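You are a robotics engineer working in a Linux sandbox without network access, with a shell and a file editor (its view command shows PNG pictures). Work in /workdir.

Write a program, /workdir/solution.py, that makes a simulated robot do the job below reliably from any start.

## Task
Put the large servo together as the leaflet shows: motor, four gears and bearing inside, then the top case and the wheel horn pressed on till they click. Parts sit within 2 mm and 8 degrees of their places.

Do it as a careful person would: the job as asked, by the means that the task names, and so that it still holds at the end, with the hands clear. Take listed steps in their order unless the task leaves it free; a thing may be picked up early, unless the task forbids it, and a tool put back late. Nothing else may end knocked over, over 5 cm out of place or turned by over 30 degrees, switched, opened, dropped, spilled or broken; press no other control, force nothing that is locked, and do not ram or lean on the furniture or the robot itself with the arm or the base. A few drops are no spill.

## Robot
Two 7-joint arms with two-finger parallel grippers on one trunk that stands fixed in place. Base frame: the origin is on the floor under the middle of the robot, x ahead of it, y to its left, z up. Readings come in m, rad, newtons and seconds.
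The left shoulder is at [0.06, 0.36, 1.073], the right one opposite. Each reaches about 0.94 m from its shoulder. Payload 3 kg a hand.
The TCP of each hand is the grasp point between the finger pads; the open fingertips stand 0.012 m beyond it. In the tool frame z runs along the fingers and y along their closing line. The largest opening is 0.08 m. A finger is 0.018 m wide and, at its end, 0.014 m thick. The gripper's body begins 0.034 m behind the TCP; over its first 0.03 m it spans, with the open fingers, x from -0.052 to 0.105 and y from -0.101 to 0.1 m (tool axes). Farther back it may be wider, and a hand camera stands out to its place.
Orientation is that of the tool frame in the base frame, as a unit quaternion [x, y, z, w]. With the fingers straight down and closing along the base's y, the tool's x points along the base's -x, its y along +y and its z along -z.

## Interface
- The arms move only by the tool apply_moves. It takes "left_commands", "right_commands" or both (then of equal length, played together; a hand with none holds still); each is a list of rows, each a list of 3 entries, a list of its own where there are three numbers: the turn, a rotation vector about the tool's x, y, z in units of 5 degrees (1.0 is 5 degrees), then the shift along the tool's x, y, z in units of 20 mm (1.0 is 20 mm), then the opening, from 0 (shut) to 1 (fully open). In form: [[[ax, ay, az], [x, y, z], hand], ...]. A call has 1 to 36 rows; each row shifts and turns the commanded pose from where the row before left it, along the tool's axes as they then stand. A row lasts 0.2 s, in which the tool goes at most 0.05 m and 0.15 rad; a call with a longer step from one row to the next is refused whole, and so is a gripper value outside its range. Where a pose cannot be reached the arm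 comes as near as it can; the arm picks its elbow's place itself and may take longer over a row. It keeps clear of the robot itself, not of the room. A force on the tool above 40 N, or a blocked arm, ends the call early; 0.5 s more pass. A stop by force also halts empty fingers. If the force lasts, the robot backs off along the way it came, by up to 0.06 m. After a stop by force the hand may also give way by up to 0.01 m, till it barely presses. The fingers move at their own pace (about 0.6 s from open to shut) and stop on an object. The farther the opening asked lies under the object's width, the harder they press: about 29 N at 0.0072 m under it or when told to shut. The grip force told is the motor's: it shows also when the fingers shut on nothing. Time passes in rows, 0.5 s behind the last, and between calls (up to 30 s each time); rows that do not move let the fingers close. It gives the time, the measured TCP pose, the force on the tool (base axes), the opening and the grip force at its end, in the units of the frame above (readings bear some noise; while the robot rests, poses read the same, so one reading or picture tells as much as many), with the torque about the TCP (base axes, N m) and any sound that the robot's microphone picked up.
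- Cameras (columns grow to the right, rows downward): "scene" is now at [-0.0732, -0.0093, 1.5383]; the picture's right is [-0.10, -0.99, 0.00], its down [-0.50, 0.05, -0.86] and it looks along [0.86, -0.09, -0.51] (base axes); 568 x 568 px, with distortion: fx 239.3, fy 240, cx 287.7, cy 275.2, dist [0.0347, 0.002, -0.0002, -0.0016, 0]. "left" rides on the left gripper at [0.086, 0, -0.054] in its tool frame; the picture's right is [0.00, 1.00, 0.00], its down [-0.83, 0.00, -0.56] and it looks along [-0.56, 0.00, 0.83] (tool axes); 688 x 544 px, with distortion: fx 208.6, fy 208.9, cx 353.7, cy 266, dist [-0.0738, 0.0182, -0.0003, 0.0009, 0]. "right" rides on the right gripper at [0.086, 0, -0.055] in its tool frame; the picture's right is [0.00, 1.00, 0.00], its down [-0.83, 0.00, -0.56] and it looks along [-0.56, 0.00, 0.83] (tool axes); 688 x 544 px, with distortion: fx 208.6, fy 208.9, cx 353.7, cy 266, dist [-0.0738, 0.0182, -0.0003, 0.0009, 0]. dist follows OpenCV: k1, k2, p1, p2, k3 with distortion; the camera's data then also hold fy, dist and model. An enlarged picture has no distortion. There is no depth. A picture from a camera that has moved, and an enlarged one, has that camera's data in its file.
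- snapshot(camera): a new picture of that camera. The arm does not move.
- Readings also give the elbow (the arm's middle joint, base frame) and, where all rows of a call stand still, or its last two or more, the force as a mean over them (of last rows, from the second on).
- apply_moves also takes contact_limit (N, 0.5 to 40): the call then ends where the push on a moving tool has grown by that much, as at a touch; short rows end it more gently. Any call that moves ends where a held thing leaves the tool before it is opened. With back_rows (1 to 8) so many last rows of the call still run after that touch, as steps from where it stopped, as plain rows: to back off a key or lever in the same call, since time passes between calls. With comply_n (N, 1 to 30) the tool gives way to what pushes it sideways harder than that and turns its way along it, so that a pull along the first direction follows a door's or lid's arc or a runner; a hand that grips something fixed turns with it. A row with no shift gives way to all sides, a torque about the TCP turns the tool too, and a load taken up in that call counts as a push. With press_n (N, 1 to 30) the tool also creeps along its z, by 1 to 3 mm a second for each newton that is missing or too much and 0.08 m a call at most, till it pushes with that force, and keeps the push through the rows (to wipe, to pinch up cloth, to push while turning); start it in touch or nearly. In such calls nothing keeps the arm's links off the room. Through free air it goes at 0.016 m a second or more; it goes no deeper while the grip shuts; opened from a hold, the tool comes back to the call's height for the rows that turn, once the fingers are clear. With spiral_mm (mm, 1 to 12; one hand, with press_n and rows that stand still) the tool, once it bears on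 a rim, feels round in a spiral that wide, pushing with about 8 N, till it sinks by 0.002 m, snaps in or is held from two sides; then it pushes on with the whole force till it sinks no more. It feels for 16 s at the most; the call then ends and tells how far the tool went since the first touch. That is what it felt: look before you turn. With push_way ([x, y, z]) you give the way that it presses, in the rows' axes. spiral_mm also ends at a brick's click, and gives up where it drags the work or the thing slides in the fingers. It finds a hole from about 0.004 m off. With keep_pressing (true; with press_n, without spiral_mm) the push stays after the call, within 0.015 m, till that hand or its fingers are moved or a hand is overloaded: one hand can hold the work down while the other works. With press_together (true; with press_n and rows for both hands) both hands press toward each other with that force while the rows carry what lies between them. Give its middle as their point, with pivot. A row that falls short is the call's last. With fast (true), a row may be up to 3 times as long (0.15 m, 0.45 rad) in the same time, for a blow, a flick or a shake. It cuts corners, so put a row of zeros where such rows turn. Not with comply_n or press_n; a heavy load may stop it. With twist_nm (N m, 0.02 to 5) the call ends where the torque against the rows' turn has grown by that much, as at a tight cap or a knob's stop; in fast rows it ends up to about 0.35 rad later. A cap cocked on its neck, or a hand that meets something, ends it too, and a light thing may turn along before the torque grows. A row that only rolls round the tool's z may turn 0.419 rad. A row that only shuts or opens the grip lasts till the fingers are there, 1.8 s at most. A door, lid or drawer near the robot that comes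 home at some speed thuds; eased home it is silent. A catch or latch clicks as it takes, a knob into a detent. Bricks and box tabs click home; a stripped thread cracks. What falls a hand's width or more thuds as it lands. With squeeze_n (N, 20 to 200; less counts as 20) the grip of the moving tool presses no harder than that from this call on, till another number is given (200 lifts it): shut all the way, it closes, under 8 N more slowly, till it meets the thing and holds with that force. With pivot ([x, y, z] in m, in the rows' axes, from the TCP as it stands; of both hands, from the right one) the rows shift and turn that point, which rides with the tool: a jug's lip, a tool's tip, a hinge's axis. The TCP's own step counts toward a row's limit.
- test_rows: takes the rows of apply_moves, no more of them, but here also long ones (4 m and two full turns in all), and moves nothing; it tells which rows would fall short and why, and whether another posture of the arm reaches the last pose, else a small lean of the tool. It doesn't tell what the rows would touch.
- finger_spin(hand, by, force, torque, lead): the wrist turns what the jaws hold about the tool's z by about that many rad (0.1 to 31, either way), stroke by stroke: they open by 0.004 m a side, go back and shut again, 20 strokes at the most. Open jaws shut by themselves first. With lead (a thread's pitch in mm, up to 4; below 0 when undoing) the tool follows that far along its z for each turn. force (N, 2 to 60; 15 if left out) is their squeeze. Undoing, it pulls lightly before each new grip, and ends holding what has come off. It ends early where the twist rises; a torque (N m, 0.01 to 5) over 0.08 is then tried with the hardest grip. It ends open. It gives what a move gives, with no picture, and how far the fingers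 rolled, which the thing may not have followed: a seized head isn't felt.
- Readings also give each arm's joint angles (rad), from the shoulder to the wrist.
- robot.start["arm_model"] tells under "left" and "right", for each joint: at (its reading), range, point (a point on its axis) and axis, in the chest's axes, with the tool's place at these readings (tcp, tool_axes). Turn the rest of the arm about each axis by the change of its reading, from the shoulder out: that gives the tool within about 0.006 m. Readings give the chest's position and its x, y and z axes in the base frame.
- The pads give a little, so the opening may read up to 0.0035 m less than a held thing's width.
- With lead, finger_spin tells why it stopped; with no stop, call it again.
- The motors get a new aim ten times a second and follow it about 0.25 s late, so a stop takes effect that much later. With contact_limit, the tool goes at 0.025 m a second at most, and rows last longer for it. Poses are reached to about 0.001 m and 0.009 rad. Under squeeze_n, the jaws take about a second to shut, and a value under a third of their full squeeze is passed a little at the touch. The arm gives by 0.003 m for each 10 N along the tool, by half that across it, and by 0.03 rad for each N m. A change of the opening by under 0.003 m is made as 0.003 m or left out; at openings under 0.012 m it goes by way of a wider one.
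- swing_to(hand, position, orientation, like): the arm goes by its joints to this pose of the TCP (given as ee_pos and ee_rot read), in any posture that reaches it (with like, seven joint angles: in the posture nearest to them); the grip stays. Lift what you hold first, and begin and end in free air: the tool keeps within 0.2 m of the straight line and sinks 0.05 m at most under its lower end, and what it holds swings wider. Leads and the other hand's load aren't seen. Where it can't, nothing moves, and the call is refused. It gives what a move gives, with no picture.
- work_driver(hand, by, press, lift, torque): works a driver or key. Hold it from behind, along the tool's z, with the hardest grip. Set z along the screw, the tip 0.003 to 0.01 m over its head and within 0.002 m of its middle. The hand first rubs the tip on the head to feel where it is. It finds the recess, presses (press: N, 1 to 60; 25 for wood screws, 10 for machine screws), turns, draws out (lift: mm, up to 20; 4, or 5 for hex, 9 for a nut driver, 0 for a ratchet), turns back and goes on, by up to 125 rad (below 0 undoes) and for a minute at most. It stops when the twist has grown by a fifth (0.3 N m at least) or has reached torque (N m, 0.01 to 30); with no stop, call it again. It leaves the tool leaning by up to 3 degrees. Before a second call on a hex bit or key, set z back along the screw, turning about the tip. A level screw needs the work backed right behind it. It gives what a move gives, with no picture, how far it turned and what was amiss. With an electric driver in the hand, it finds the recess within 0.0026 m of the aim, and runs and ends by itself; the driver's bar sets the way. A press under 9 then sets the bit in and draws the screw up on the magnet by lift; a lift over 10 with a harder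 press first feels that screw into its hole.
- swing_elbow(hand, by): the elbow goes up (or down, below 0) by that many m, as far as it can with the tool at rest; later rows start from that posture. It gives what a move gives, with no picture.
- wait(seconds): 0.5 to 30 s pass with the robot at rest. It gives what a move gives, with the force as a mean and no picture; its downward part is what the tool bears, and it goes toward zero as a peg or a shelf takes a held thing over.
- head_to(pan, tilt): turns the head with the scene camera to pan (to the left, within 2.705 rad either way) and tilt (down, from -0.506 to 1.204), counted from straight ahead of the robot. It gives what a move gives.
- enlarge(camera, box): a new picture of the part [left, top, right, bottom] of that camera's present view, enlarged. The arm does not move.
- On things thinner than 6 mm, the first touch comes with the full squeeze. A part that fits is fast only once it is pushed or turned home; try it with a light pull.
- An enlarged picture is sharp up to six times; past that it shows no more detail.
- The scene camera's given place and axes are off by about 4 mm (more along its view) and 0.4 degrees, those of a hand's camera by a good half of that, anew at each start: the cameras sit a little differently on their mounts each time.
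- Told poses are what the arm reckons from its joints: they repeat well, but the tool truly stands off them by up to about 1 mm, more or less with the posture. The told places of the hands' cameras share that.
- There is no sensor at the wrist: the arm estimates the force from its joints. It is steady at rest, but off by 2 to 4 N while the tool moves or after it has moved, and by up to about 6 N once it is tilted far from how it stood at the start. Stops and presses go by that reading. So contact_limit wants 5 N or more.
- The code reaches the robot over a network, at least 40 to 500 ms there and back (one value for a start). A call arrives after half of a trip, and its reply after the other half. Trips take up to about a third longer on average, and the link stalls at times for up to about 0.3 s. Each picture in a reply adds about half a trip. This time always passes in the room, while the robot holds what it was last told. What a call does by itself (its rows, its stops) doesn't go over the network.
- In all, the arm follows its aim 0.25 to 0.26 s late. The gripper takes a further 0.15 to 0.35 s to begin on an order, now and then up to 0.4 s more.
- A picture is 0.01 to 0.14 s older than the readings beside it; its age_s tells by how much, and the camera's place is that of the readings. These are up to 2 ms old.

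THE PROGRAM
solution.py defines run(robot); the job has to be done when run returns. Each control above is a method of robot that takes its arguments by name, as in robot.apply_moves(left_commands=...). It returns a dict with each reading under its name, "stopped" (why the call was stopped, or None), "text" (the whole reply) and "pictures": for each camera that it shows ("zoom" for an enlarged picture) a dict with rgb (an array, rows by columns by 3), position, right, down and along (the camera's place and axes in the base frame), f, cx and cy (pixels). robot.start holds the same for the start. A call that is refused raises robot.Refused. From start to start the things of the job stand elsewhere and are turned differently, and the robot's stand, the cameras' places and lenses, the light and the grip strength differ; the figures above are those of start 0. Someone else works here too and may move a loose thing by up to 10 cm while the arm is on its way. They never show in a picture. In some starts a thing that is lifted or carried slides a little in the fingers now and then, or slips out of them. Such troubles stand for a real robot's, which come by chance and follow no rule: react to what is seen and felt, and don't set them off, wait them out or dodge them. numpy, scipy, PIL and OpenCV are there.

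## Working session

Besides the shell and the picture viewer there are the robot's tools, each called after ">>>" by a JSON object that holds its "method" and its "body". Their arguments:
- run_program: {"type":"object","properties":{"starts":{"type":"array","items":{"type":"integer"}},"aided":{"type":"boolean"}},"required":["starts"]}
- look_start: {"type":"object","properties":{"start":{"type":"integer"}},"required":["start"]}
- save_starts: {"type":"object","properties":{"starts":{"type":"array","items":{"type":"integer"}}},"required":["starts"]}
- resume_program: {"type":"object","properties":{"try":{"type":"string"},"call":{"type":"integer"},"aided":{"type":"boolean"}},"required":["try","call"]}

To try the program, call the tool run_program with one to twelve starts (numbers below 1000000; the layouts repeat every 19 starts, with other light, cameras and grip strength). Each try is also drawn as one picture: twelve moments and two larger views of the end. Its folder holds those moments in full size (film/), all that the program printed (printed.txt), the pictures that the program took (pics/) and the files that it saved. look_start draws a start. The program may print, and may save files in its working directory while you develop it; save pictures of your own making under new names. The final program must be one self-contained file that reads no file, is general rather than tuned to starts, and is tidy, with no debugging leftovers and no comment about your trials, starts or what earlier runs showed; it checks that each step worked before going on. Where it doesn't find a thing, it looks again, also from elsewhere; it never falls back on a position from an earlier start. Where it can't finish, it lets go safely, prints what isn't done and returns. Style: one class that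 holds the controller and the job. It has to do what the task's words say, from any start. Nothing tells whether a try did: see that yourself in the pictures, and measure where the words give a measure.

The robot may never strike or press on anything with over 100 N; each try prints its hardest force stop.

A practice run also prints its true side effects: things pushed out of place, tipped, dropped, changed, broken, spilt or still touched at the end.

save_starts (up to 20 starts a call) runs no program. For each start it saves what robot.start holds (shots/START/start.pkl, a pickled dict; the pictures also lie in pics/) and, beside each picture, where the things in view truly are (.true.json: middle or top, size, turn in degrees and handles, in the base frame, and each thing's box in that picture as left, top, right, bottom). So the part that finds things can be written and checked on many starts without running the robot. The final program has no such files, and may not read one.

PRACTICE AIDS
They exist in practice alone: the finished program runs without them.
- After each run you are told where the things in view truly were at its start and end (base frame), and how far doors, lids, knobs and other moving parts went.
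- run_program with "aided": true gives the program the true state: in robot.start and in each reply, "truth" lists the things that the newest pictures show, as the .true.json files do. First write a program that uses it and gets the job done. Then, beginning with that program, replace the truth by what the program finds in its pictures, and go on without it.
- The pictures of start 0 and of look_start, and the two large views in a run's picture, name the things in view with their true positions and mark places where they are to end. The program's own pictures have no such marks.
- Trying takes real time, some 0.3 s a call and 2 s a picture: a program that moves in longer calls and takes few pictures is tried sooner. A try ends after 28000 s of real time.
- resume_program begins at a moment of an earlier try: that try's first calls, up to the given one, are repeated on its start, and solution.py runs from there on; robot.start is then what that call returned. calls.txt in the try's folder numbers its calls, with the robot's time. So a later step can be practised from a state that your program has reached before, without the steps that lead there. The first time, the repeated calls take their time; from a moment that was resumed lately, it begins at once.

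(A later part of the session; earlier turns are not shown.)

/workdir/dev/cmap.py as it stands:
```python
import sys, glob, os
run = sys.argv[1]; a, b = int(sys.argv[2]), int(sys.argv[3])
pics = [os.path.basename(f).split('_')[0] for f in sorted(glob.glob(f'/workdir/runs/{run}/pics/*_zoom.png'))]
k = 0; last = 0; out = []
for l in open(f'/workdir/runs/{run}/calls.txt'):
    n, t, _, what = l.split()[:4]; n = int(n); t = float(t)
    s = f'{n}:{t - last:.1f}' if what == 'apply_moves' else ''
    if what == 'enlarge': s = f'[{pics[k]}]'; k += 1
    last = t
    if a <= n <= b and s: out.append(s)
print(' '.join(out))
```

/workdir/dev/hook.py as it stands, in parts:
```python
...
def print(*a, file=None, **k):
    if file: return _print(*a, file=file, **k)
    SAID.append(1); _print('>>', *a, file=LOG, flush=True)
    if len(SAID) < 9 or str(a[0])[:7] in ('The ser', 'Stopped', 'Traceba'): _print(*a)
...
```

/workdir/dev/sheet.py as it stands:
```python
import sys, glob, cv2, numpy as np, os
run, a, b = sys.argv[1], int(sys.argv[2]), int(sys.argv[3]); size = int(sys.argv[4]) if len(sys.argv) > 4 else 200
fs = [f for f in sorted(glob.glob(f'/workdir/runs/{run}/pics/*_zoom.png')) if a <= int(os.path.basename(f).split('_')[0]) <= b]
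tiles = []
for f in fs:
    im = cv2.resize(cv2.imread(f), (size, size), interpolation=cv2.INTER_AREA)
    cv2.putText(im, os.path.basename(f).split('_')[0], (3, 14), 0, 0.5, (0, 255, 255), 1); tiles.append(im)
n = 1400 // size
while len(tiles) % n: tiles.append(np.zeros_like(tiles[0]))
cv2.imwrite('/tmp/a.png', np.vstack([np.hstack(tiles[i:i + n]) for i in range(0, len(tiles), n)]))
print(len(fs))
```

View /tmp/b.png

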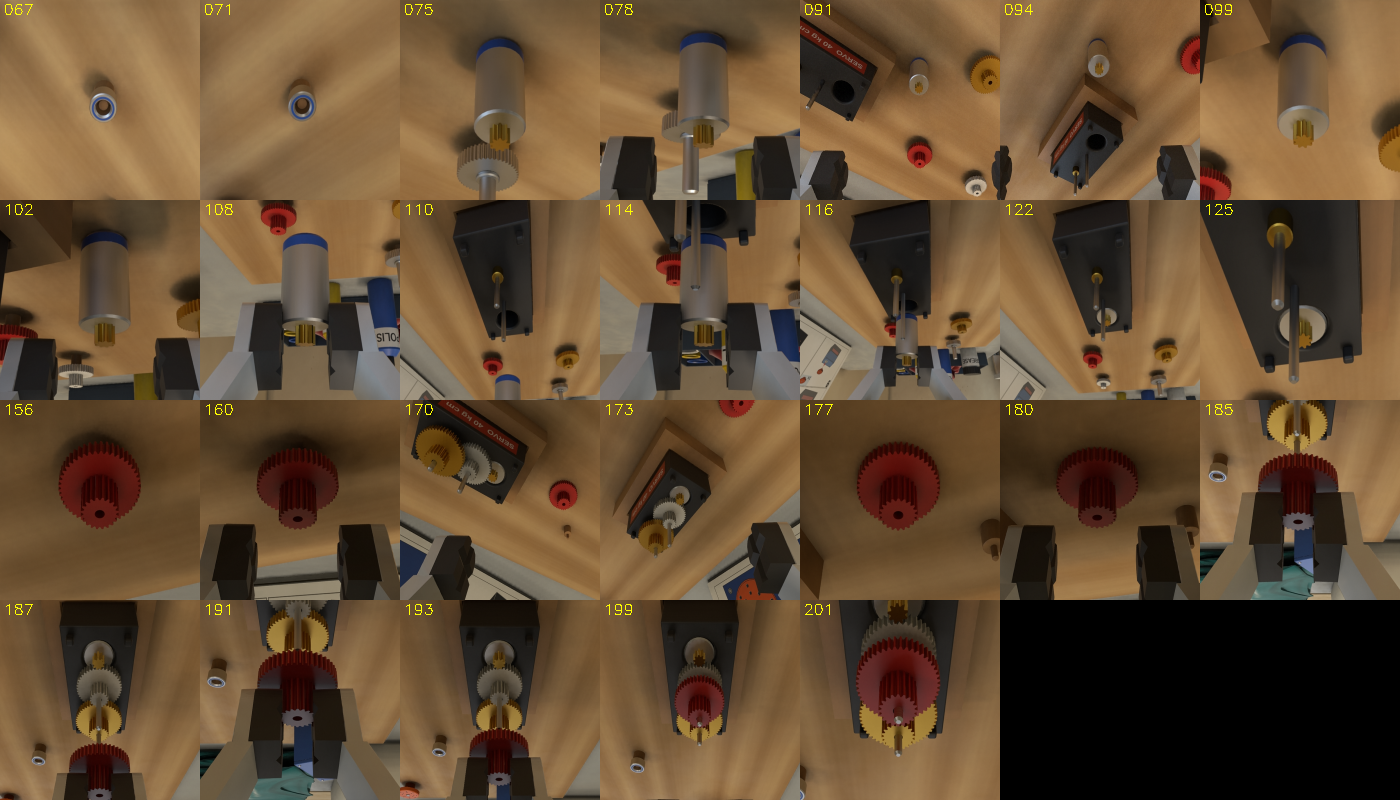

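View /tmp/s3.png

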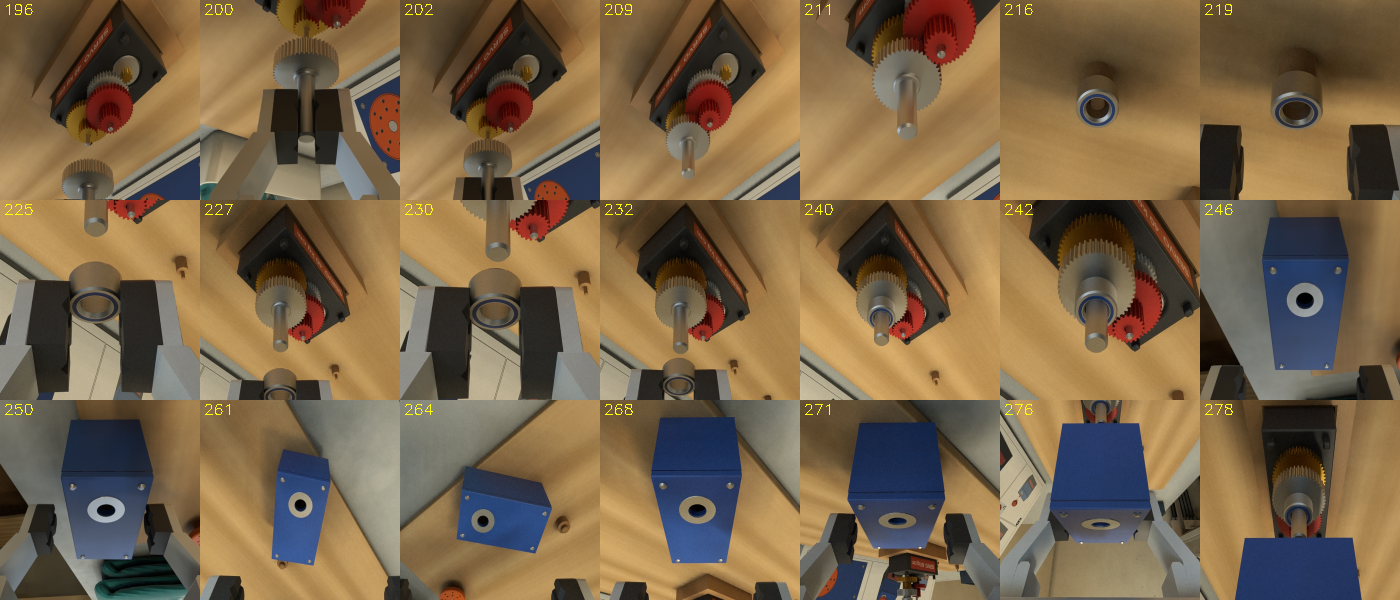

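>>> {"method": "run_program", "body": {"starts": [118,119,120,121,122,123,124]}}

```text
start 118: the program ran to its end; ended at 447 s after 261 calls; force stops 0; side effects: none; picture: runs/036_start118/film.png
truly, at the start (base frame, m): servo motor middle [0.668, 0.13, 0.767], turned 153.0 degrees; nylon gear middle [0.815, 0.175, 0.766], turned -90.0 degrees; brass gear middle [0.705, 0.09, 0.766], turned -90.0 degrees; alloy gear middle [0.815, 0.085, 0.767], turned -90.0 degrees; output gear middle [0.705, 0.18, 0.774], turned -90.0 degrees; ball bearing middle [0.705, -0.155, 0.764], turned -90.0 degrees; servo top case middle [0.777, -0.284, 0.77], turned -136.0 degrees; wheel horn middle [0.682, -0.322, 0.759], turned 80.0 degrees; gear grease jar middle [0.64, 0.32, 0.769], turned -90.0 degrees; canopy polish bottle middle [0.715, 0.32, 0.789], turned -90.0 degrees; bearing oil bottle middle [0.79, 0.32, 0.78], turned -90.0 degrees; red towel middle [0.73, 0.487, 0.763], its own corners [[0.682, 0.47, 0.745], [0.672, 0.405, 0.746], [0.792, 0.502, 0.745], [0.777, 0.589, 0.752]], 21% lying open; folded teal t-shirt middle [0.688, -0.485, 0.771], turned -89.0 degrees; caddy middle [0.745, 0.485, 0.756], turned -90.0 degrees; folded teal t-shirt middle [0.697, -0.492, 0.75], turned -91.0 degrees
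truly, at the end (base frame, m): servo motor middle [0.775, -0.018, 0.775], turned -167.0 degrees; nylon gear middle [0.775, -0.036, 0.791], turned 172.0 degrees; brass gear middle [0.776, -0.057, 0.797], turned -34.0 degrees; alloy gear middle [0.775, -0.036, 0.803], turned -139.0 degrees; output gear middle [0.776, -0.056, 0.817], turned -98.0 degrees; ball bearing middle [0.776, -0.056, 0.814], turned -59.0 degrees; servo top case middle [0.775, -0.04, 0.804], turned -90.0 degrees; wheel horn middle [0.776, -0.056, 0.83], turned -179.0 degrees; gear grease jar middle [0.64, 0.32, 0.769], turned -90.0 degrees; folded teal t-shirt middle [0.688, -0.485, 0.771], turned -89.0 degrees; canopy polish bottle middle [0.715, 0.32, 0.789], turned -90.0 degrees; folded teal t-shirt middle [0.697, -0.492, 0.75], turned -91.0 degrees; red towel middle [0.73, 0.487, 0.763], its own corners [[0.682, 0.47, 0.745], [0.672, 0.405, 0.746], [0.792, 0.502, 0.745], [0.777, 0.589, 0.752]], 21% lying open; caddy middle [0.745, 0.485, 0.756], turned -90.0 degrees; bearing oil bottle middle [0.79, 0.32, 0.78], turned -90.0 degrees
The servo is assembled.

start 119: the program ran to its end; ended at 490 s after 258 calls; force stops 0; side effects: none; picture: runs/036_start119/film.png
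truly, at the start (base frame, m): servo motor middle [0.627, 0.083, 0.767], turned 154.0 degrees; nylon gear middle [0.815, 0.225, 0.766], turned -90.0 degrees; brass gear middle [0.705, 0.14, 0.766], turned -90.0 degrees; alloy gear middle [0.815, 0.135, 0.767], turned -90.0 degrees; output gear middle [0.705, 0.23, 0.774], turned -90.0 degrees; ball bearing middle [0.705, -0.105, 0.764], turned -90.0 degrees; servo top case middle [0.819, -0.167, 0.77], turned -72.0 degrees; wheel horn middle [0.716, -0.275, 0.759], turned -63.0 degrees; gear grease jar middle [0.64, 0.37, 0.769], turned -90.0 degrees; canopy polish bottle middle [0.715, 0.37, 0.789], turned -90.0 degrees; lower servo case middle [0.775, 0.01, 0.783], turned -90.0 degrees; servo building board middle [0.755, 0.01, 0.754], turned -90.0 degrees; bearing oil bottle middle [0.79, 0.37, 0.78], turned -90.0 degrees; folded teal t-shirt middle [0.688, -0.435, 0.771], turned -89.0 degrees; red towel middle [0.73, 0.537, 0.763], its own corners [[0.682, 0.52, 0.745], [0.672, 0.455, 0.746], [0.792, 0.552, 0.745], [0.777, 0.639, 0.752]], 21% lying open; folded teal t-shirt middle [0.697, -0.442, 0.75], turned -91.0 degrees
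truly, at the end (base frame, m): servo motor middle [0.775, 0.031, 0.775], turned -176.0 degrees; nylon gear middle [0.776, 0.014, 0.791], turned -160.0 degrees; brass gear middle [0.775, -0.007, 0.797], turned -130.0 degrees; alloy gear middle [0.775, 0.014, 0.803], turned -147.0 degrees; output gear middle [0.775, -0.007, 0.817], turned -178.0 degrees; ball bearing middle [0.775, -0.007, 0.814], turned -54.0 degrees; servo top case middle [0.775, 0.01, 0.804], turned -90.0 degrees; wheel horn middle [0.775, -0.007, 0.83], turned 45.0 degrees; gear grease jar middle [0.64, 0.37, 0.769], turned -90.0 degrees; folded teal t-shirt middle [0.688, -0.435, 0.771], turned -89.0 degrees; canopy polish bottle middle [0.715, 0.37, 0.789], turned -90.0 degrees; folded teal t-shirt middle [0.697, -0.442, 0.75], turned -91.0 degrees; red towel middle [0.73, 0.537, 0.763], its own corners [[0.682, 0.52, 0.745], [0.672, 0.455, 0.746], [0.792, 0.552, 0.745], [0.777, 0.639, 0.752]], 21% lying open; bearing oil bottle middle [0.79, 0.37, 0.78], turned -90.0 degrees; caddy middle [0.745, 0.535, 0.756], turned -90.0 degrees
The servo is assembled.

start 120: the program ran to its end; ended at 459 s after 272 calls; force stops 0; side effects: none; picture: runs/036_start120/film.png
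truly, at the start (base frame, m): servo motor middle [0.754, 0.215, 0.767], turned -93.0 degrees; nylon gear middle [0.815, 0.225, 0.766], turned -90.0 degrees; brass gear middle [0.705, 0.14, 0.766], turned -90.0 degrees; alloy gear middle [0.815, 0.135, 0.767], turned -90.0 degrees; output gear middle [0.705, 0.23, 0.774], turned -90.0 degrees; ball bearing middle [0.705, -0.105, 0.764], turned -90.0 degrees; servo top case middle [0.612, -0.228, 0.77], turned -80.0 degrees; wheel horn middle [0.76, -0.251, 0.759], turned 135.0 degrees; gear grease jar middle [0.64, 0.37, 0.769], turned -90.0 degrees; lower servo case middle [0.775, 0.01, 0.783], turned -90.0 degrees; canopy polish bottle middle [0.715, 0.37, 0.789], turned -90.0 degrees; servo building board middle [0.755, 0.01, 0.754], turned -90.0 degrees; folded teal t-shirt middle [0.688, -0.435, 0.771], turned -89.0 degrees; bearing oil bottle middle [0.79, 0.37, 0.78], turned -90.0 degrees; folded teal t-shirt middle [0.697, -0.442, 0.75], turned -91.0 degrees
truly, at the end (base frame, m): servo motor middle [0.775, 0.031, 0.775], turned 178.0 degrees; nylon gear middle [0.775, 0.014, 0.791], turned -160.0 degrees; brass gear middle [0.776, -0.007, 0.797], turned -129.0 degrees; alloy gear middle [0.775, 0.014, 0.803], turned -160.0 degrees; output gear middle [0.775, -0.007, 0.817], turned -178.0 degrees; ball bearing middle [0.775, -0.007, 0.814], turned -59.0 degrees; servo top case middle [0.775, 0.01, 0.804], turned -90.0 degrees; wheel horn middle [0.775, -0.007, 0.83], turned -135.0 degrees; gear grease jar middle [0.64, 0.37, 0.769], turned -90.0 degrees; folded teal t-shirt middle [0.688, -0.435, 0.771], turned -89.0 degrees; canopy polish bottle middle [0.715, 0.37, 0.789], turned -90.0 degrees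; folded teal t-shirt middle [0.697, -0.442, 0.75], turned -91.0 degrees; red towel middle [0.73, 0.537, 0.763], its own corners [[0.682, 0.52, 0.745], [0.672, 0.455, 0.746], [0.792, 0.552, 0.745], [0.777, 0.639, 0.752]], 21% lying open; bearing oil bottle middle [0.79, 0.37, 0.78], turned -90.0 degrees; caddy middle [0.745, 0.535, 0.756], turned -90.0 degrees
The servo is assembled.

start 121: the program ran to its end; ended at 438 s after 262 calls; force stops 0; side effects: none; picture: runs/036_start121/film.png
truly, at the start (base frame, m): servo motor middle [0.858, -0.159, 0.767], turned 132.0 degrees; nylon gear middle [0.815, 0.225, 0.766], turned -90.0 degrees; brass gear middle [0.705, 0.14, 0.766], turned -90.0 degrees; alloy gear middle [0.815, 0.135, 0.767], turned -90.0 degrees; output gear middle [0.705, 0.23, 0.774], turned -90.0 degrees; ball bearing middle [0.705, -0.105, 0.764], turned -90.0 degrees; servo top case middle [0.631, -0.214, 0.77], turned 160.0 degrees; wheel horn middle [0.762, -0.276, 0.759], turned -141.0 degrees; gear grease jar middle [0.64, 0.37, 0.769], turned -90.0 degrees; canopy polish bottle middle [0.715, 0.37, 0.789], turned -90.0 degrees; folded teal t-shirt middle [0.688, -0.435, 0.771], turned -89.0 degrees; lower servo case middle [0.775, 0.01, 0.783], turned -90.0 degrees; servo building board middle [0.755, 0.01, 0.754], turned -90.0 degrees; folded teal t-shirt middle [0.697, -0.442, 0.75], turned -91.0 degrees; bearing oil bottle middle [0.79, 0.37, 0.78], turned -90.0 degrees
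truly, at the end (base frame, m): servo motor middle [0.776, 0.031, 0.775], turned -158.0 degrees; nylon gear middle [0.775, 0.014, 0.791], turned -160.0 degrees; brass gear middle [0.776, -0.007, 0.797], turned -130.0 degrees; alloy gear middle [0.775, 0.014, 0.803], turned -149.0 degrees; output gear middle [0.776, -0.007, 0.817], turned -179.0 degrees; ball bearing middle [0.776, -0.007, 0.814], turned -60.0 degrees; servo top case middle [0.776, 0.01, 0.804], turned -90.0 degrees; wheel horn middle [0.776, -0.007, 0.83], turned -45.0 degrees; gear grease jar middle [0.64, 0.37, 0.769], turned -90.0 degrees; folded teal t-shirt middle [0.688, -0.435, 0.771], turned -89.0 degrees; canopy polish bottle middle [0.715, 0.37, 0.789], turned -90.0 degrees; folded teal t-shirt middle [0.697, -0.442, 0.75], turned -91.0 degrees; red towel middle [0.73, 0.537, 0.763], its own corners [[0.682, 0.52, 0.745], [0.672, 0.455, 0.746], [0.792, 0.552, 0.745], [0.777, 0.639, 0.752]], 21% lying open; bearing oil bottle middle [0.79, 0.37, 0.78], turned -90.0 degrees; caddy middle [0.745, 0.535, 0.756], turned -90.0 degrees
The servo is assembled.

start 122: the program ran to its end; ended at 433 s after 275 calls; force stops 0; side effects: none; picture: runs/036_start122/film.png
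truly, at the start (base frame, m): servo motor middle [0.697, -0.015, 0.767], turned -57.0 degrees; nylon gear middle [0.815, 0.225, 0.766], turned -90.0 degrees; brass gear middle [0.705, 0.14, 0.766], turned -90.0 degrees; alloy gear middle [0.815, 0.135, 0.767], turned -90.0 degrees; output gear middle [0.705, 0.23, 0.774], turned -90.0 degrees; ball bearing middle [0.705, -0.105, 0.764], turned -90.0 degrees; servo top case middle [0.813, -0.249, 0.77], turned -25.0 degrees; wheel horn middle [0.614, -0.192, 0.759], turned -38.0 degrees; gear grease jar middle [0.64, 0.37, 0.769], turned -90.0 degrees; canopy polish bottle middle [0.715, 0.37, 0.789], turned -90.0 degrees; folded teal t-shirt middle [0.688, -0.435, 0.771], turned -89.0 degrees; bearing oil bottle middle [0.79, 0.37, 0.78], turned -90.0 degrees; lower servo case middle [0.775, 0.01, 0.783], turned -90.0 degrees; folded teal t-shirt middle [0.697, -0.442, 0.75], turned -91.0 degrees; servo building board middle [0.755, 0.01, 0.754], turned -90.0 degrees
truly, at the end (base frame, m): servo motor middle [0.775, 0.032, 0.775], turned -7.0 degrees; nylon gear middle [0.776, 0.015, 0.791], turned -131.0 degrees; brass gear middle [0.776, -0.007, 0.797], turned -128.0 degrees; alloy gear middle [0.776, 0.014, 0.803], turned -159.0 degrees; output gear middle [0.775, -0.007, 0.817], turned -178.0 degrees; ball bearing middle [0.775, -0.006, 0.814], turned -59.0 degrees; servo top case middle [0.775, 0.01, 0.804], turned -90.0 degrees; wheel horn middle [0.775, -0.007, 0.83], turned -45.0 degrees; gear grease jar middle [0.64, 0.37, 0.769], turned -90.0 degrees; folded teal t-shirt middle [0.688, -0.435, 0.771], turned -89.0 degrees; canopy polish bottle middle [0.715, 0.37, 0.789], turned -90.0 degrees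; folded teal t-shirt middle [0.697, -0.442, 0.75], turned -91.0 degrees; red towel middle [0.73, 0.537, 0.763], its own corners [[0.682, 0.52, 0.745], [0.672, 0.455, 0.746], [0.792, 0.552, 0.745], [0.777, 0.639, 0.752]], 21% lying open; bearing oil bottle middle [0.79, 0.37, 0.78], turned -90.0 degrees; caddy middle [0.745, 0.535, 0.756], turned -90.0 degrees
The servo is assembled.

start 123: the program ran to its end; ended at 419 s after 268 calls; force stops 0; side effects: none; picture: runs/036_start123/film.png
truly, at the start (base frame, m): servo motor middle [0.639, 0.08, 0.767], turned -155.0 degrees; nylon gear middle [0.815, 0.225, 0.766], turned -90.0 degrees; brass gear middle [0.705, 0.14, 0.766], turned -90.0 degrees; alloy gear middle [0.815, 0.135, 0.767], turned -90.0 degrees; output gear middle [0.705, 0.23, 0.774], turned -90.0 degrees; ball bearing middle [0.705, -0.105, 0.764], turned -90.0 degrees; servo top case middle [0.692, -0.279, 0.77], turned -180.0 degrees; wheel horn middle [0.804, -0.252, 0.759], turned -23.0 degrees; gear grease jar middle [0.64, 0.37, 0.769], turned -90.0 degrees; canopy polish bottle middle [0.715, 0.37, 0.789], turned -90.0 degrees; bearing oil bottle middle [0.79, 0.37, 0.78], turned -90.0 degrees; folded teal t-shirt middle [0.688, -0.435, 0.771], turned -89.0 degrees; folded teal t-shirt middle [0.697, -0.442, 0.75], turned -91.0 degrees; lower servo case middle [0.775, 0.01, 0.783], turned -90.0 degrees; servo building board middle [0.755, 0.01, 0.754], turned -90.0 degrees
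truly, at the end (base frame, m): servo motor middle [0.775, 0.032, 0.775], turned -125.0 degrees; nylon gear middle [0.775, 0.014, 0.791], turned -160.0 degrees; brass gear middle [0.775, -0.007, 0.797], turned -129.0 degrees; alloy gear middle [0.775, 0.014, 0.803], turned -147.0 degrees; output gear middle [0.775, -0.007, 0.817], turned -178.0 degrees; ball bearing middle [0.775, -0.007, 0.814], turned -59.0 degrees; servo top case middle [0.775, 0.01, 0.804], turned -90.0 degrees; wheel horn middle [0.775, -0.007, 0.83], turned 91.0 degrees; gear grease jar middle [0.64, 0.37, 0.769], turned -90.0 degrees; folded teal t-shirt middle [0.688, -0.435, 0.771], turned -89.0 degrees; canopy polish bottle middle [0.715, 0.37, 0.789], turned -90.0 degrees; folded teal t-shirt middle [0.697, -0.442, 0.75], turned -91.0 degrees; red towel middle [0.73, 0.537, 0.763], its own corners [[0.682, 0.52, 0.745], [0.672, 0.455, 0.746], [0.792, 0.552, 0.745], [0.777, 0.639, 0.752]], 21% lying open; bearing oil bottle middle [0.79, 0.37, 0.78], turned -90.0 degrees; caddy middle [0.745, 0.535, 0.756], turned -90.0 degrees
The servo is assembled.

start 124: the program ran to its end; ended at 484 s after 283 calls; force stops 0; side effects: none; picture: runs/036_start124/film.png
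truly, at the start (base frame, m): servo motor middle [0.888, -0.127, 0.767], turned 108.0 degrees; nylon gear middle [0.815, 0.225, 0.766], turned -90.0 degrees; brass gear middle [0.705, 0.14, 0.766], turned -90.0 degrees; alloy gear middle [0.815, 0.135, 0.767], turned -90.0 degrees; output gear middle [0.705, 0.23, 0.774], turned -90.0 degrees; ball bearing middle [0.705, -0.105, 0.764], turned -90.0 degrees; servo top case middle [0.827, -0.264, 0.77], turned -17.0 degrees; wheel horn middle [0.825, -0.179, 0.759], turned 133.0 degrees; folded teal t-shirt middle [0.688, -0.435, 0.771], turned -89.0 degrees; folded teal t-shirt middle [0.697, -0.442, 0.75], turned -91.0 degrees; gear grease jar middle [0.64, 0.37, 0.769], turned -90.0 degrees; canopy polish bottle middle [0.715, 0.37, 0.789], turned -90.0 degrees; lower servo case middle [0.775, 0.01, 0.783], turned -90.0 degrees; servo building board middle [0.755, 0.01, 0.754], turned -90.0 degrees; bearing oil bottle middle [0.79, 0.37, 0.78], turned -90.0 degrees
truly, at the end (base frame, m): servo motor middle [0.775, 0.032, 0.775], turned 169.0 degrees; nylon gear middle [0.776, 0.014, 0.791], turned -160.0 degrees; brass gear middle [0.775, -0.007, 0.797], turned -129.0 degrees; alloy gear middle [0.775, 0.014, 0.803], turned -149.0 degrees; output gear middle [0.775, -0.006, 0.817], turned -178.0 degrees; ball bearing middle [0.776, -0.006, 0.814], turned -59.0 degrees; servo top case middle [0.775, 0.01, 0.804], turned -90.0 degrees; wheel horn middle [0.775, -0.006, 0.83], turned 135.0 degrees; gear grease jar middle [0.64, 0.37, 0.769], turned -90.0 degrees; folded teal t-shirt middle [0.688, -0.435, 0.771], turned -89.0 degrees; canopy polish bottle middle [0.715, 0.37, 0.789], turned -90.0 degrees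; folded teal t-shirt middle [0.697, -0.442, 0.75], turned -91.0 degrees; red towel middle [0.73, 0.537, 0.763], its own corners [[0.682, 0.52, 0.745], [0.672, 0.455, 0.746], [0.792, 0.552, 0.745], [0.777, 0.639, 0.752]], 21% lying open; bearing oil bottle middle [0.79, 0.37, 0.78], turned -90.0 degrees; caddy middle [0.745, 0.535, 0.756], turned -90.0 degrees
The servo is assembled.
```

```bash
cd /workdir/dev; for d in ../runs/03[456]_*; do cmp -s $d/solution.py ../solution.py || echo "DIFFERS $d"; done; cmp final.py ../solution.py && echo "solution == final"
python - <<'E'
import glob, os
for d in sorted(glob.glob('/workdir/runs/03[456]_*')):
    c=[l.split() for l in open(d+'/calls.txt')]
    drops=[c[i][0] for i in range(len(c)-1) if c[i][3]=='wait' and c[i+1][3]!='enlarge']
    print(os.path.basename(d), len(c), 'waits after a lost load at calls', drops, '|', open(d+'/printed.txt').read().strip())
E
for s in 118 119 120 121 122 123 124; do echo "== $s"; python cmap.py 036_start$s 36 400; done
```

```text
solution == final
034_start106 257 waits after a lost load at calls [] | The servo is assembled.
034_start107 265 waits after a lost load at calls [] | The servo is assembled.
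034_start108 282 waits after a lost load at calls [] | The servo is assembled.
034_start109 291 waits after a lost load at calls ['70'] | The servo is assembled.
034_start110 281 waits after a lost load at calls [] | The servo is assembled.
034_start111 276 waits after a lost load at calls [] | The servo is assembled.
035_start112 263 waits after a lost load at calls [] | The servo is assembled.
035_start113 273 waits after a lost load at calls [] | The servo is assembled.
035_start114 281 waits after a lost load at calls [] | The servo is assembled.
035_start115 286 waits after a lost load at calls [] | The servo is assembled.
035_start116 271 waits after a lost load at calls [] | The servo is assembled.
035_start117 280 waits after a lost load at calls ['141'] | The servo is assembled.
036_start118 261 waits after a lost load at calls [] | The servo is assembled.
036_start119 258 waits after a lost load at calls [] | The servo is assembled.
036_start120 272 waits after a lost load at calls [] | The servo is assembled.
036_start121 262 waits after a lost load at calls [] | The servo is assembled.
036_start122 275 waits after a lost load at calls ['214'] | The servo is assembled.
036_start123 268 waits after a lost load at calls ['129'] | The servo is assembled.
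036_start124 283 waits after a lost load at calls [] | The servo is assembled.
== 118
36:13.2 [045] 39:33.9 40:3.3 [050] 43:3.8 [054] 46:8.4 47:5.3 [060] 50:2.7 [063] 53:1.6 54:1.6 55:4.5 [069] [072] 60:4.0 [075] [078] 65:2.5 66:1.9 67:1.6 68:1.9 [085] [087] 73:4.8 74:4.4 [092] 77:2.6 [096] 80:1.6 81:1.6 82:5.3 [102] [104] 87:2.8 [107] [109] 92:2.4 93:3.1 94:1.6 95:1.8 [117] [119] 100:5.0 101:4.8 [124] 104:2.6 [127] 107:1.6 108:1.6 109:4.4 [133] [135] 114:2.6 [138] [140] 119:2.0 120:2.5 121:1.8 122:1.8 [147] [149] 127:4.7 128:4.3 [154] 131:2.6 [157] 134:1.7 135:1.6 136:3.2 [163] [165] 141:2.3 [168] [170] 146:2.1 147:1.6 148:1.3 149:1.8 150:1.6 151:1.9 [179] [181] 156:5.3 157:5.2 [186] 160:2.5 [189] 163:1.5 164:1.7 165:5.5 [195] [197] 170:2.4 [200] [202] 175:2.0 176:1.6 177:1.6 178:1.9 [209] [211] 183:3.5 [214] 186:2.5 [217] 189:1.5 190:1.7 191:3.8 [223] [225] 196:2.1 [228] [230] 201:2.7 202:2.4 203:2.8 204:1.9 [237] [239] 209:3.2 [242] 212:3.0 [245] 215:2.0 216:1.6 217:6.0 [251] [253] 222:2.5 [256] [258] 227:1.4 228:2.6 229:1.1 230:1.0 231:1.0 232:0.9 233:1.6 234:1.8 235:7.2 [270] 238:3.1 [273] 241:2.0 242:1.7 243:6.3 [279] [281] 248:2.2 [284] [286] 253:1.9 254:1.6 255:1.1 256:1.0 257:1.0 258:0.9 259:1.6 260:1.9 261:3.8
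== 119
36:14.0 [046] 39:34.1 40:3.7 [052] 43:4.8 [056] 46:19.1 47:5.7 [062] 50:2.9 [065] 53:1.9 54:1.7 55:4.3 [071] [074] 60:4.4 [077] [080] 65:2.9 66:2.0 67:1.8 68:2.1 [087] [089] 73:5.1 74:4.5 [094] 77:2.8 [098] 80:2.2 81:1.8 82:5.0 [104] [106] 87:2.9 [109] [111] 92:2.5 93:3.2 94:1.6 95:2.0 [118] [121] 100:3.8 [124] 103:2.9 [127] 106:1.9 107:2.0 108:4.4 [133] [135] 113:3.1 [139] [141] 118:2.7 119:2.6 120:2.1 121:2.0 [148] [150] 126:3.7 [153] 129:2.8 [157] 132:2.0 133:1.8 134:3.8 [162] [164] 139:2.4 [168] [170] 144:2.1 145:2.4 146:1.7 147:2.1 [176] [178] 152:6.0 [182] 155:2.7 [185] 158:1.7 159:1.8 160:5.6 [191] [193] 165:2.6 [196] [198] 170:2.1 171:2.0 172:1.5 173:2.0 [205] [207] 178:5.9 179:4.3 [211] 182:2.7 [215] 185:1.8 186:1.8 187:4.0 [220] [222] 192:2.5 [225] [228] 197:2.2 198:2.6 199:2.3 200:1.9 [234] [236] 205:3.9 [239] 208:3.2 [243] 211:2.2 212:1.7 213:5.1 [248] [250] 218:3.0 [253] [256] 223:1.7 224:2.8 225:1.2 226:1.2 227:1.2 228:0.9 229:1.8 230:2.0 231:7.3 [267] 234:3.4 [271] 237:2.3 238:2.0 239:6.4 [276] [278] 244:2.5 [281] [284] 249:2.2 250:1.7 251:1.2 252:1.3 253:1.1 254:1.2 255:1.0 256:1.6 257:1.9 258:4.2
== 120
36:13.2 [045] 39:33.8 40:2.8 [050] 43:3.6 [054] 46:15.4 [058] 49:3.8 [062] 52:7.1 53:3.6 [067] 56:3.9 [071] 59:7.5 60:4.2 [076] 63:2.5 [080] 66:1.7 67:1.5 68:5.1 [086] [088] 73:3.5 [091] [094] 78:1.6 79:1.8 80:1.6 81:1.8 [100] [103] 86:4.6 [106] 89:2.5 [110] 92:1.6 93:1.5 94:4.9 [115] [118] 99:2.5 [121] [123] 104:2.1 105:3.0 106:1.8 107:1.8 [130] [132] 112:3.5 [136] 115:2.5 [139] 118:1.6 119:1.5 120:4.3 [145] [147] 125:3.0 [150] [152] 130:2.3 131:2.4 132:1.6 133:1.8 [159] [161] 138:3.4 [164] 141:2.6 [168] 144:1.6 145:1.6 146:4.2 [173] [175] 151:2.1 [179] [181] 156:1.9 157:2.2 158:1.6 159:1.7 [187] [189] 164:6.0 [193] 167:2.5 [196] 170:1.5 171:1.6 172:5.4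 [201] [204] 177:2.2 [207] [209] 182:1.8 183:1.6 184:1.6 185:2.0 [215] [217] 190:5.5 191:5.1 [222] 194:2.5 [225] 197:1.5 198:1.5 199:3.6 [231] [233] 204:2.1 [236] [238] 209:2.0 210:2.4 211:1.4 212:1.8 [244] [246] 217:4.4 218:5.4 [251] 221:2.9 [254] 224:2.0 225:1.6 226:6.7 [260] [262] 231:2.4 [265] [267] 236:1.4 237:2.6 238:1.0 239:0.9 240:0.8 241:1.4 242:1.8 243:4.4 244:3.8 [279] 247:3.0 [282] 250:2.0 251:1.5 252:5.7 [287] [290] 257:2.2 [293] [295] 262:1.9 263:1.6 264:1.0 265:1.0 266:1.0 267:0.9 268:1.0 269:0.8 270:1.6 271:1.8 272:4.0
== 121
36:13.3 [045] 39:32.5 [049] 42:3.8 [053] 45:8.6 [057] 48:3.7 [061] 51:5.9 [065] 54:2.7 [068] 57:1.7 58:1.7 59:4.7 [075] [077] 64:4.2 [081] [083] 69:2.7 70:1.8 71:1.5 72:1.8 [090] [093] 77:4.9 78:4.1 [098] 81:2.5 [101] 84:1.6 85:1.7 86:4.9 [107] [109] 91:2.6 [113] [115] 96:2.2 97:3.1 98:1.4 99:1.9 [122] [124] 104:3.7 [128] 107:2.6 [131] 110:1.6 111:1.8 112:4.1 [137] [139] 117:2.9 [142] [144] 122:2.4 123:2.5 124:2.0 125:1.9 [151] [153] 130:3.5 [157] 133:2.7 [160] 136:1.7 137:1.6 138:3.8 [166] [168] 143:2.3 [171] [173] 148:1.9 149:2.3 150:1.6 151:1.8 [180] [182] 156:5.9 [185] 159:2.6 [189] 162:1.7 163:1.6 164:5.6 [194] [196] 169:2.3 [200] [202] 174:1.7 175:1.6 176:1.7 177:1.8 [208] [210] 182:5.6 183:4.0 [215] 186:2.5 [218] 189:1.5 190:1.7 191:3.9 [224] [226] 196:2.3 [229] [231] 201:2.1 202:2.5 203:1.6 204:1.8 [237] [240] 209:4.1 [243] 212:3.1 [246] 215:2.1 216:1.6 217:6.1 [252] [254] 222:2.9 [257] [259] 227:1.5 228:2.6 229:1.1 230:1.0 231:1.0 232:0.9 233:1.4 234:1.9 235:6.5 [271] 238:3.1 [274] 241:2.1 242:1.6 243:6.1 [280] [282] 248:2.2 [285] [287] 253:1.9 254:1.7 255:1.0 256:1.1 257:1.0 258:1.1 259:0.8 260:1.6 261:1.9 262:4.0
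== 122
36:13.0 [045] 39:32.4 [049] 42:3.6 [053] 45:6.5 [057] 48:2.5 [060] 51:1.5 52:1.6 53:3.5 [067] [069] 58:3.8 [073] [075] 63:2.3 64:1.8 65:1.5 66:1.8 [082] [085] 71:4.8 72:4.3 [090] 75:2.4 [093] 78:1.5 79:1.6 80:4.8 [099] [101] 85:2.5 [105] [107] 90:2.2 91:2.9 92:1.4 93:1.7 [114] [116] 98:3.5 [120] 101:2.4 [123] 104:1.6 105:1.6 106:4.2 [129] [131] 111:2.7 [134] [136] 116:2.3 117:2.4 118:2.0 119:1.8 [143] [145] 124:3.4 [149] 127:2.5 [152] 130:1.6 131:1.6 132:4.2 [158] [160] 137:2.0 [163] [165] 142:1.7 143:2.1 144:1.6 145:1.8 [172] [174] 150:5.8 [178] 153:2.4 [181] 156:1.6 157:1.6 158:5.4 [187] [189] 163:2.4 [192] [194] 168:1.8 169:1.5 170:1.6 171:1.7 [201] [203] 176:5.3 177:4.0 [207] 180:2.3 [211] 183:1.3 184:1.6 185:3.3 [216] [218] 190:2.1 [221] [224] 195:2.0 196:2.3 197:1.8 198:1.8 [230] [232] 203:4.9 [236] 206:3.0 [239] 209:1.9 210:1.6 211:5.4 212:1.8 213:1.8 215:1.4 [249] 218:3.6 [252] 221:12.3 [256] 224:2.8 [259] 227:1.8 228:1.7 229:5.2 [264] [266] 234:2.5 [270] [272] 239:1.4 240:2.5 241:1.0 242:0.9 243:1.0 244:0.7 245:1.4 246:1.7 247:3.6 [283] 250:2.8 [287] 253:1.9 254:1.5 255:5.7 [292] [294] 260:2.0 [297] [299] 265:2.0 266:1.6 267:0.9 268:1.0 269:1.0 270:0.9 271:1.0 272:0.7 273:1.6 274:1.8 275:4.0
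== 123
36:12.9 [045] 39:33.0 [049] 42:2.6 [052] 45:1.6 46:1.6 47:4.0 [059] [061] 52:3.8 [065] [067] 57:2.5 58:1.8 59:1.5 60:1.8 [075] [077] 65:4.9 66:4.2 [082] 69:2.5 [086] 72:1.5 73:1.6 74:4.8 [092] [094] 79:2.5 [097] [100] 84:2.1 85:3.0 86:1.4 87:1.7 [107] [109] 92:3.6 [113] 95:2.5 [116] 98:1.5 99:1.6 100:4.2 [122] [124] 105:2.6 [127] [129] 110:2.2 111:2.6 112:1.6 113:1.8 [136] [138] 118:3.3 [142] 121:2.5 [145] 124:1.6 125:1.6 126:2.5 127:1.5 128:1.8 130:3.7 [155] 133:3.8 [159] 136:6.2 [162] 139:2.7 [166] 142:1.6 143:1.5 144:2.6 [171] [173] 149:2.0 [176] [179] 154:1.8 155:2.2 156:1.4 157:1.7 [185] [187] 162:5.9 [191] 165:2.5 [194] 168:1.5 169:1.6 170:5.6 [200] [202] 175:2.2 [205] [207] 180:1.8 181:1.5 182:1.6 183:1.8 [213] [216] 188:5.5 189:3.9 [220] 192:2.3 [223] 195:1.5 196:1.6 197:3.6 [229] [231] 202:2.1 [234] [236] 207:1.8 208:2.4 209:1.5 210:1.8 [243] [245] 215:3.5 [248] 218:2.9 [251] 221:2.0 222:1.5 223:6.7 [257] [259] 228:2.5 [262] [264] 233:1.4 234:2.6 235:0.9 236:1.0 237:0.9 238:0.8 239:1.4 240:1.7 241:6.9 [276] 244:3.0 [280] 247:1.9 248:2.1 249:5.8 [285] [287] 254:2.2 [290] [293] 259:1.8 260:1.5 261:1.0 262:1.0 263:1.0 264:1.0 265:0.7 266:1.4 267:1.8 268:4.0
== 124
36:12.9 [045] 39:34.0 40:3.0 [050] 43:3.7 [054] 46:17.2 47:3.4 [059] 50:3.8 [063] 53:9.4 [067] 56:2.7 [070] 59:1.7 60:1.6 61:4.8 [077] [079] 66:3.8 [082] [085] 71:2.4 72:1.7 73:1.4 74:1.9 [092] [094] 79:4.8 80:4.2 [099] 83:2.6 [102] 86:1.5 87:1.6 88:4.9 [108] [110] 93:2.5 [113] [115] 98:2.1 99:3.0 100:1.7 101:1.8 [122] [124] 106:3.7 [128] 109:2.6 [131] 112:1.6 113:1.6 114:4.2 [137] [139] 119:2.9 [142] [144] 124:2.4 125:2.4 126:1.4 127:1.8 [151] [153] 132:3.2 [156] 135:2.7 [160] 138:1.6 139:1.8 140:3.8 [165] [167] 145:2.2 [171] [173] 150:1.9 151:2.2 152:1.9 153:1.8 [179] [182] 158:5.6 [185] 161:2.5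 [188] 164:1.4 165:1.7 166:5.4 [194] [196] 171:2.3 [199] [201] 176:1.8 177:1.6 178:1.4 179:1.9 [208] [210] 184:5.4 185:3.8 [214] 188:2.5 [217] 191:1.5 192:1.6 193:3.6 [223] [225] 198:2.2 [228] [230] 203:2.0 204:2.4 205:1.6 206:1.8 [237] [239] 211:5.1 [242] 214:3.0 [245] 217:2.0 218:1.6 219:5.9 220:2.6 221:1.6 222:1.8 223:2.2 [255] 226:3.7 [259] 229:11.2 [262] 232:2.9 [265] 235:1.9 236:2.1 237:4.9 [271] [273] 242:2.6 [276] [278] 247:1.4 248:2.8 249:1.0 250:1.0 251:1.0 252:1.1 253:0.8 254:1.4 255:1.8 256:3.8 [291] 259:2.9 [294] 262:2.2 263:1.6 264:4.4 [300] [302] 269:2.1 [305] [307] 274:2.0 275:1.7 276:1.0 277:1.0 278:1.0 279:1.0 280:1.0 281:1.6 282:1.9 283:4.0
```

```bash
cd /workdir/dev; python sheet.py 036_start122 234 266 200; cp /tmp/a.png /tmp/s1.png; python sheet.py 036_start123 140 188 200; cp /tmp/a.png /tmp/s2.png; python sheet.py 036_start118 160 182 200; cp /tmp/a.png /tmp/s3.png; python -c "
import cv2, numpy as np
cv2.imwrite('/tmp/b.png', np.vstack([cv2.imread(f'/tmp/s{k}.png') for k in (1,2,3)]))"
```

```text
8
12
6
```

View /tmp/b.png

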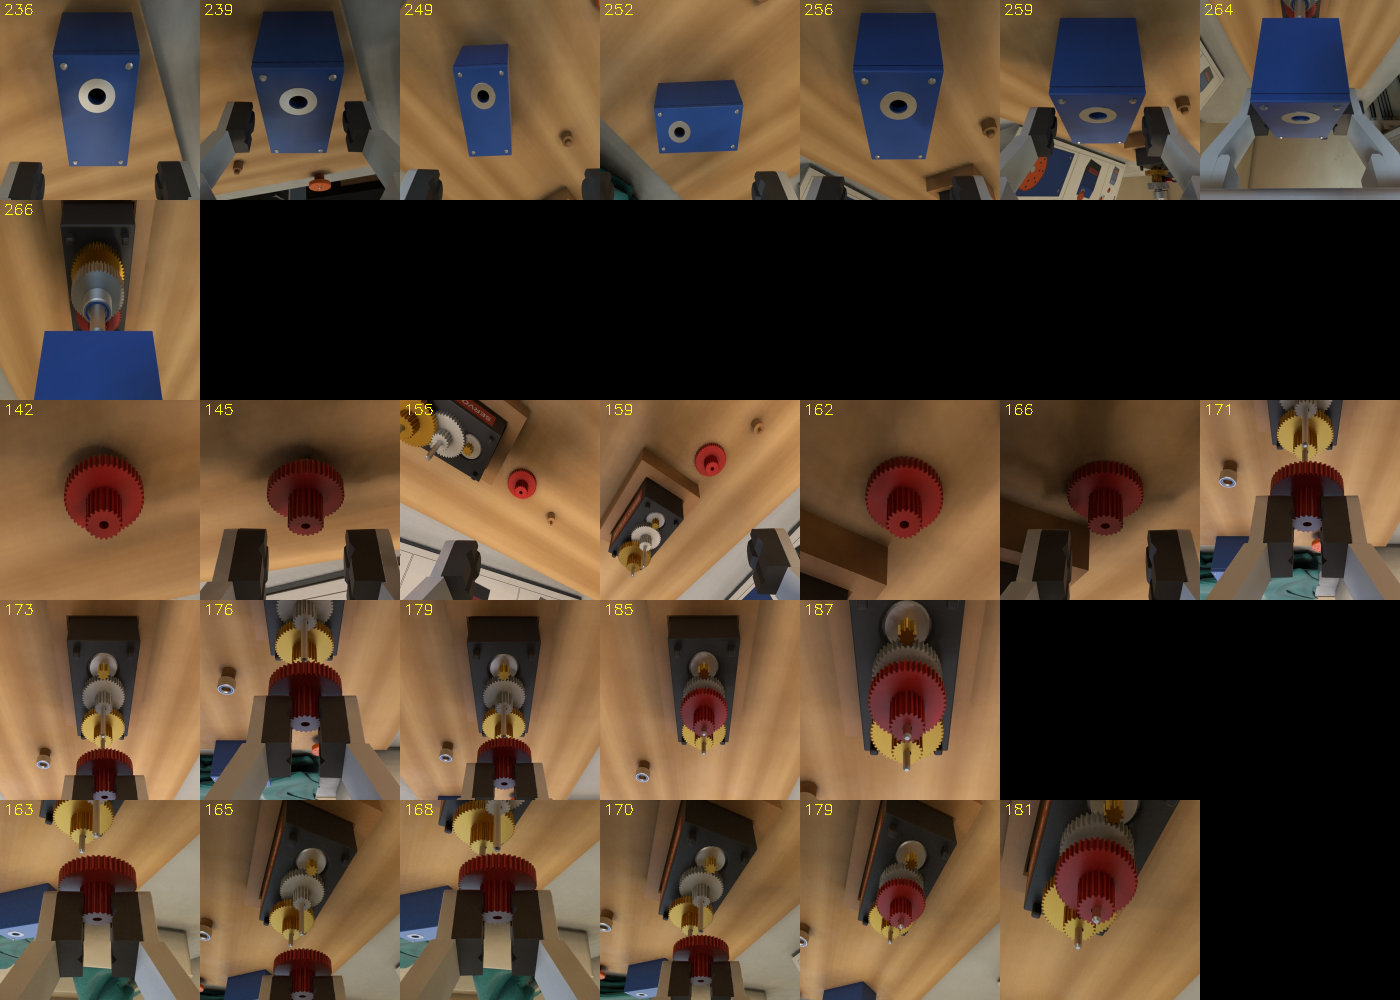

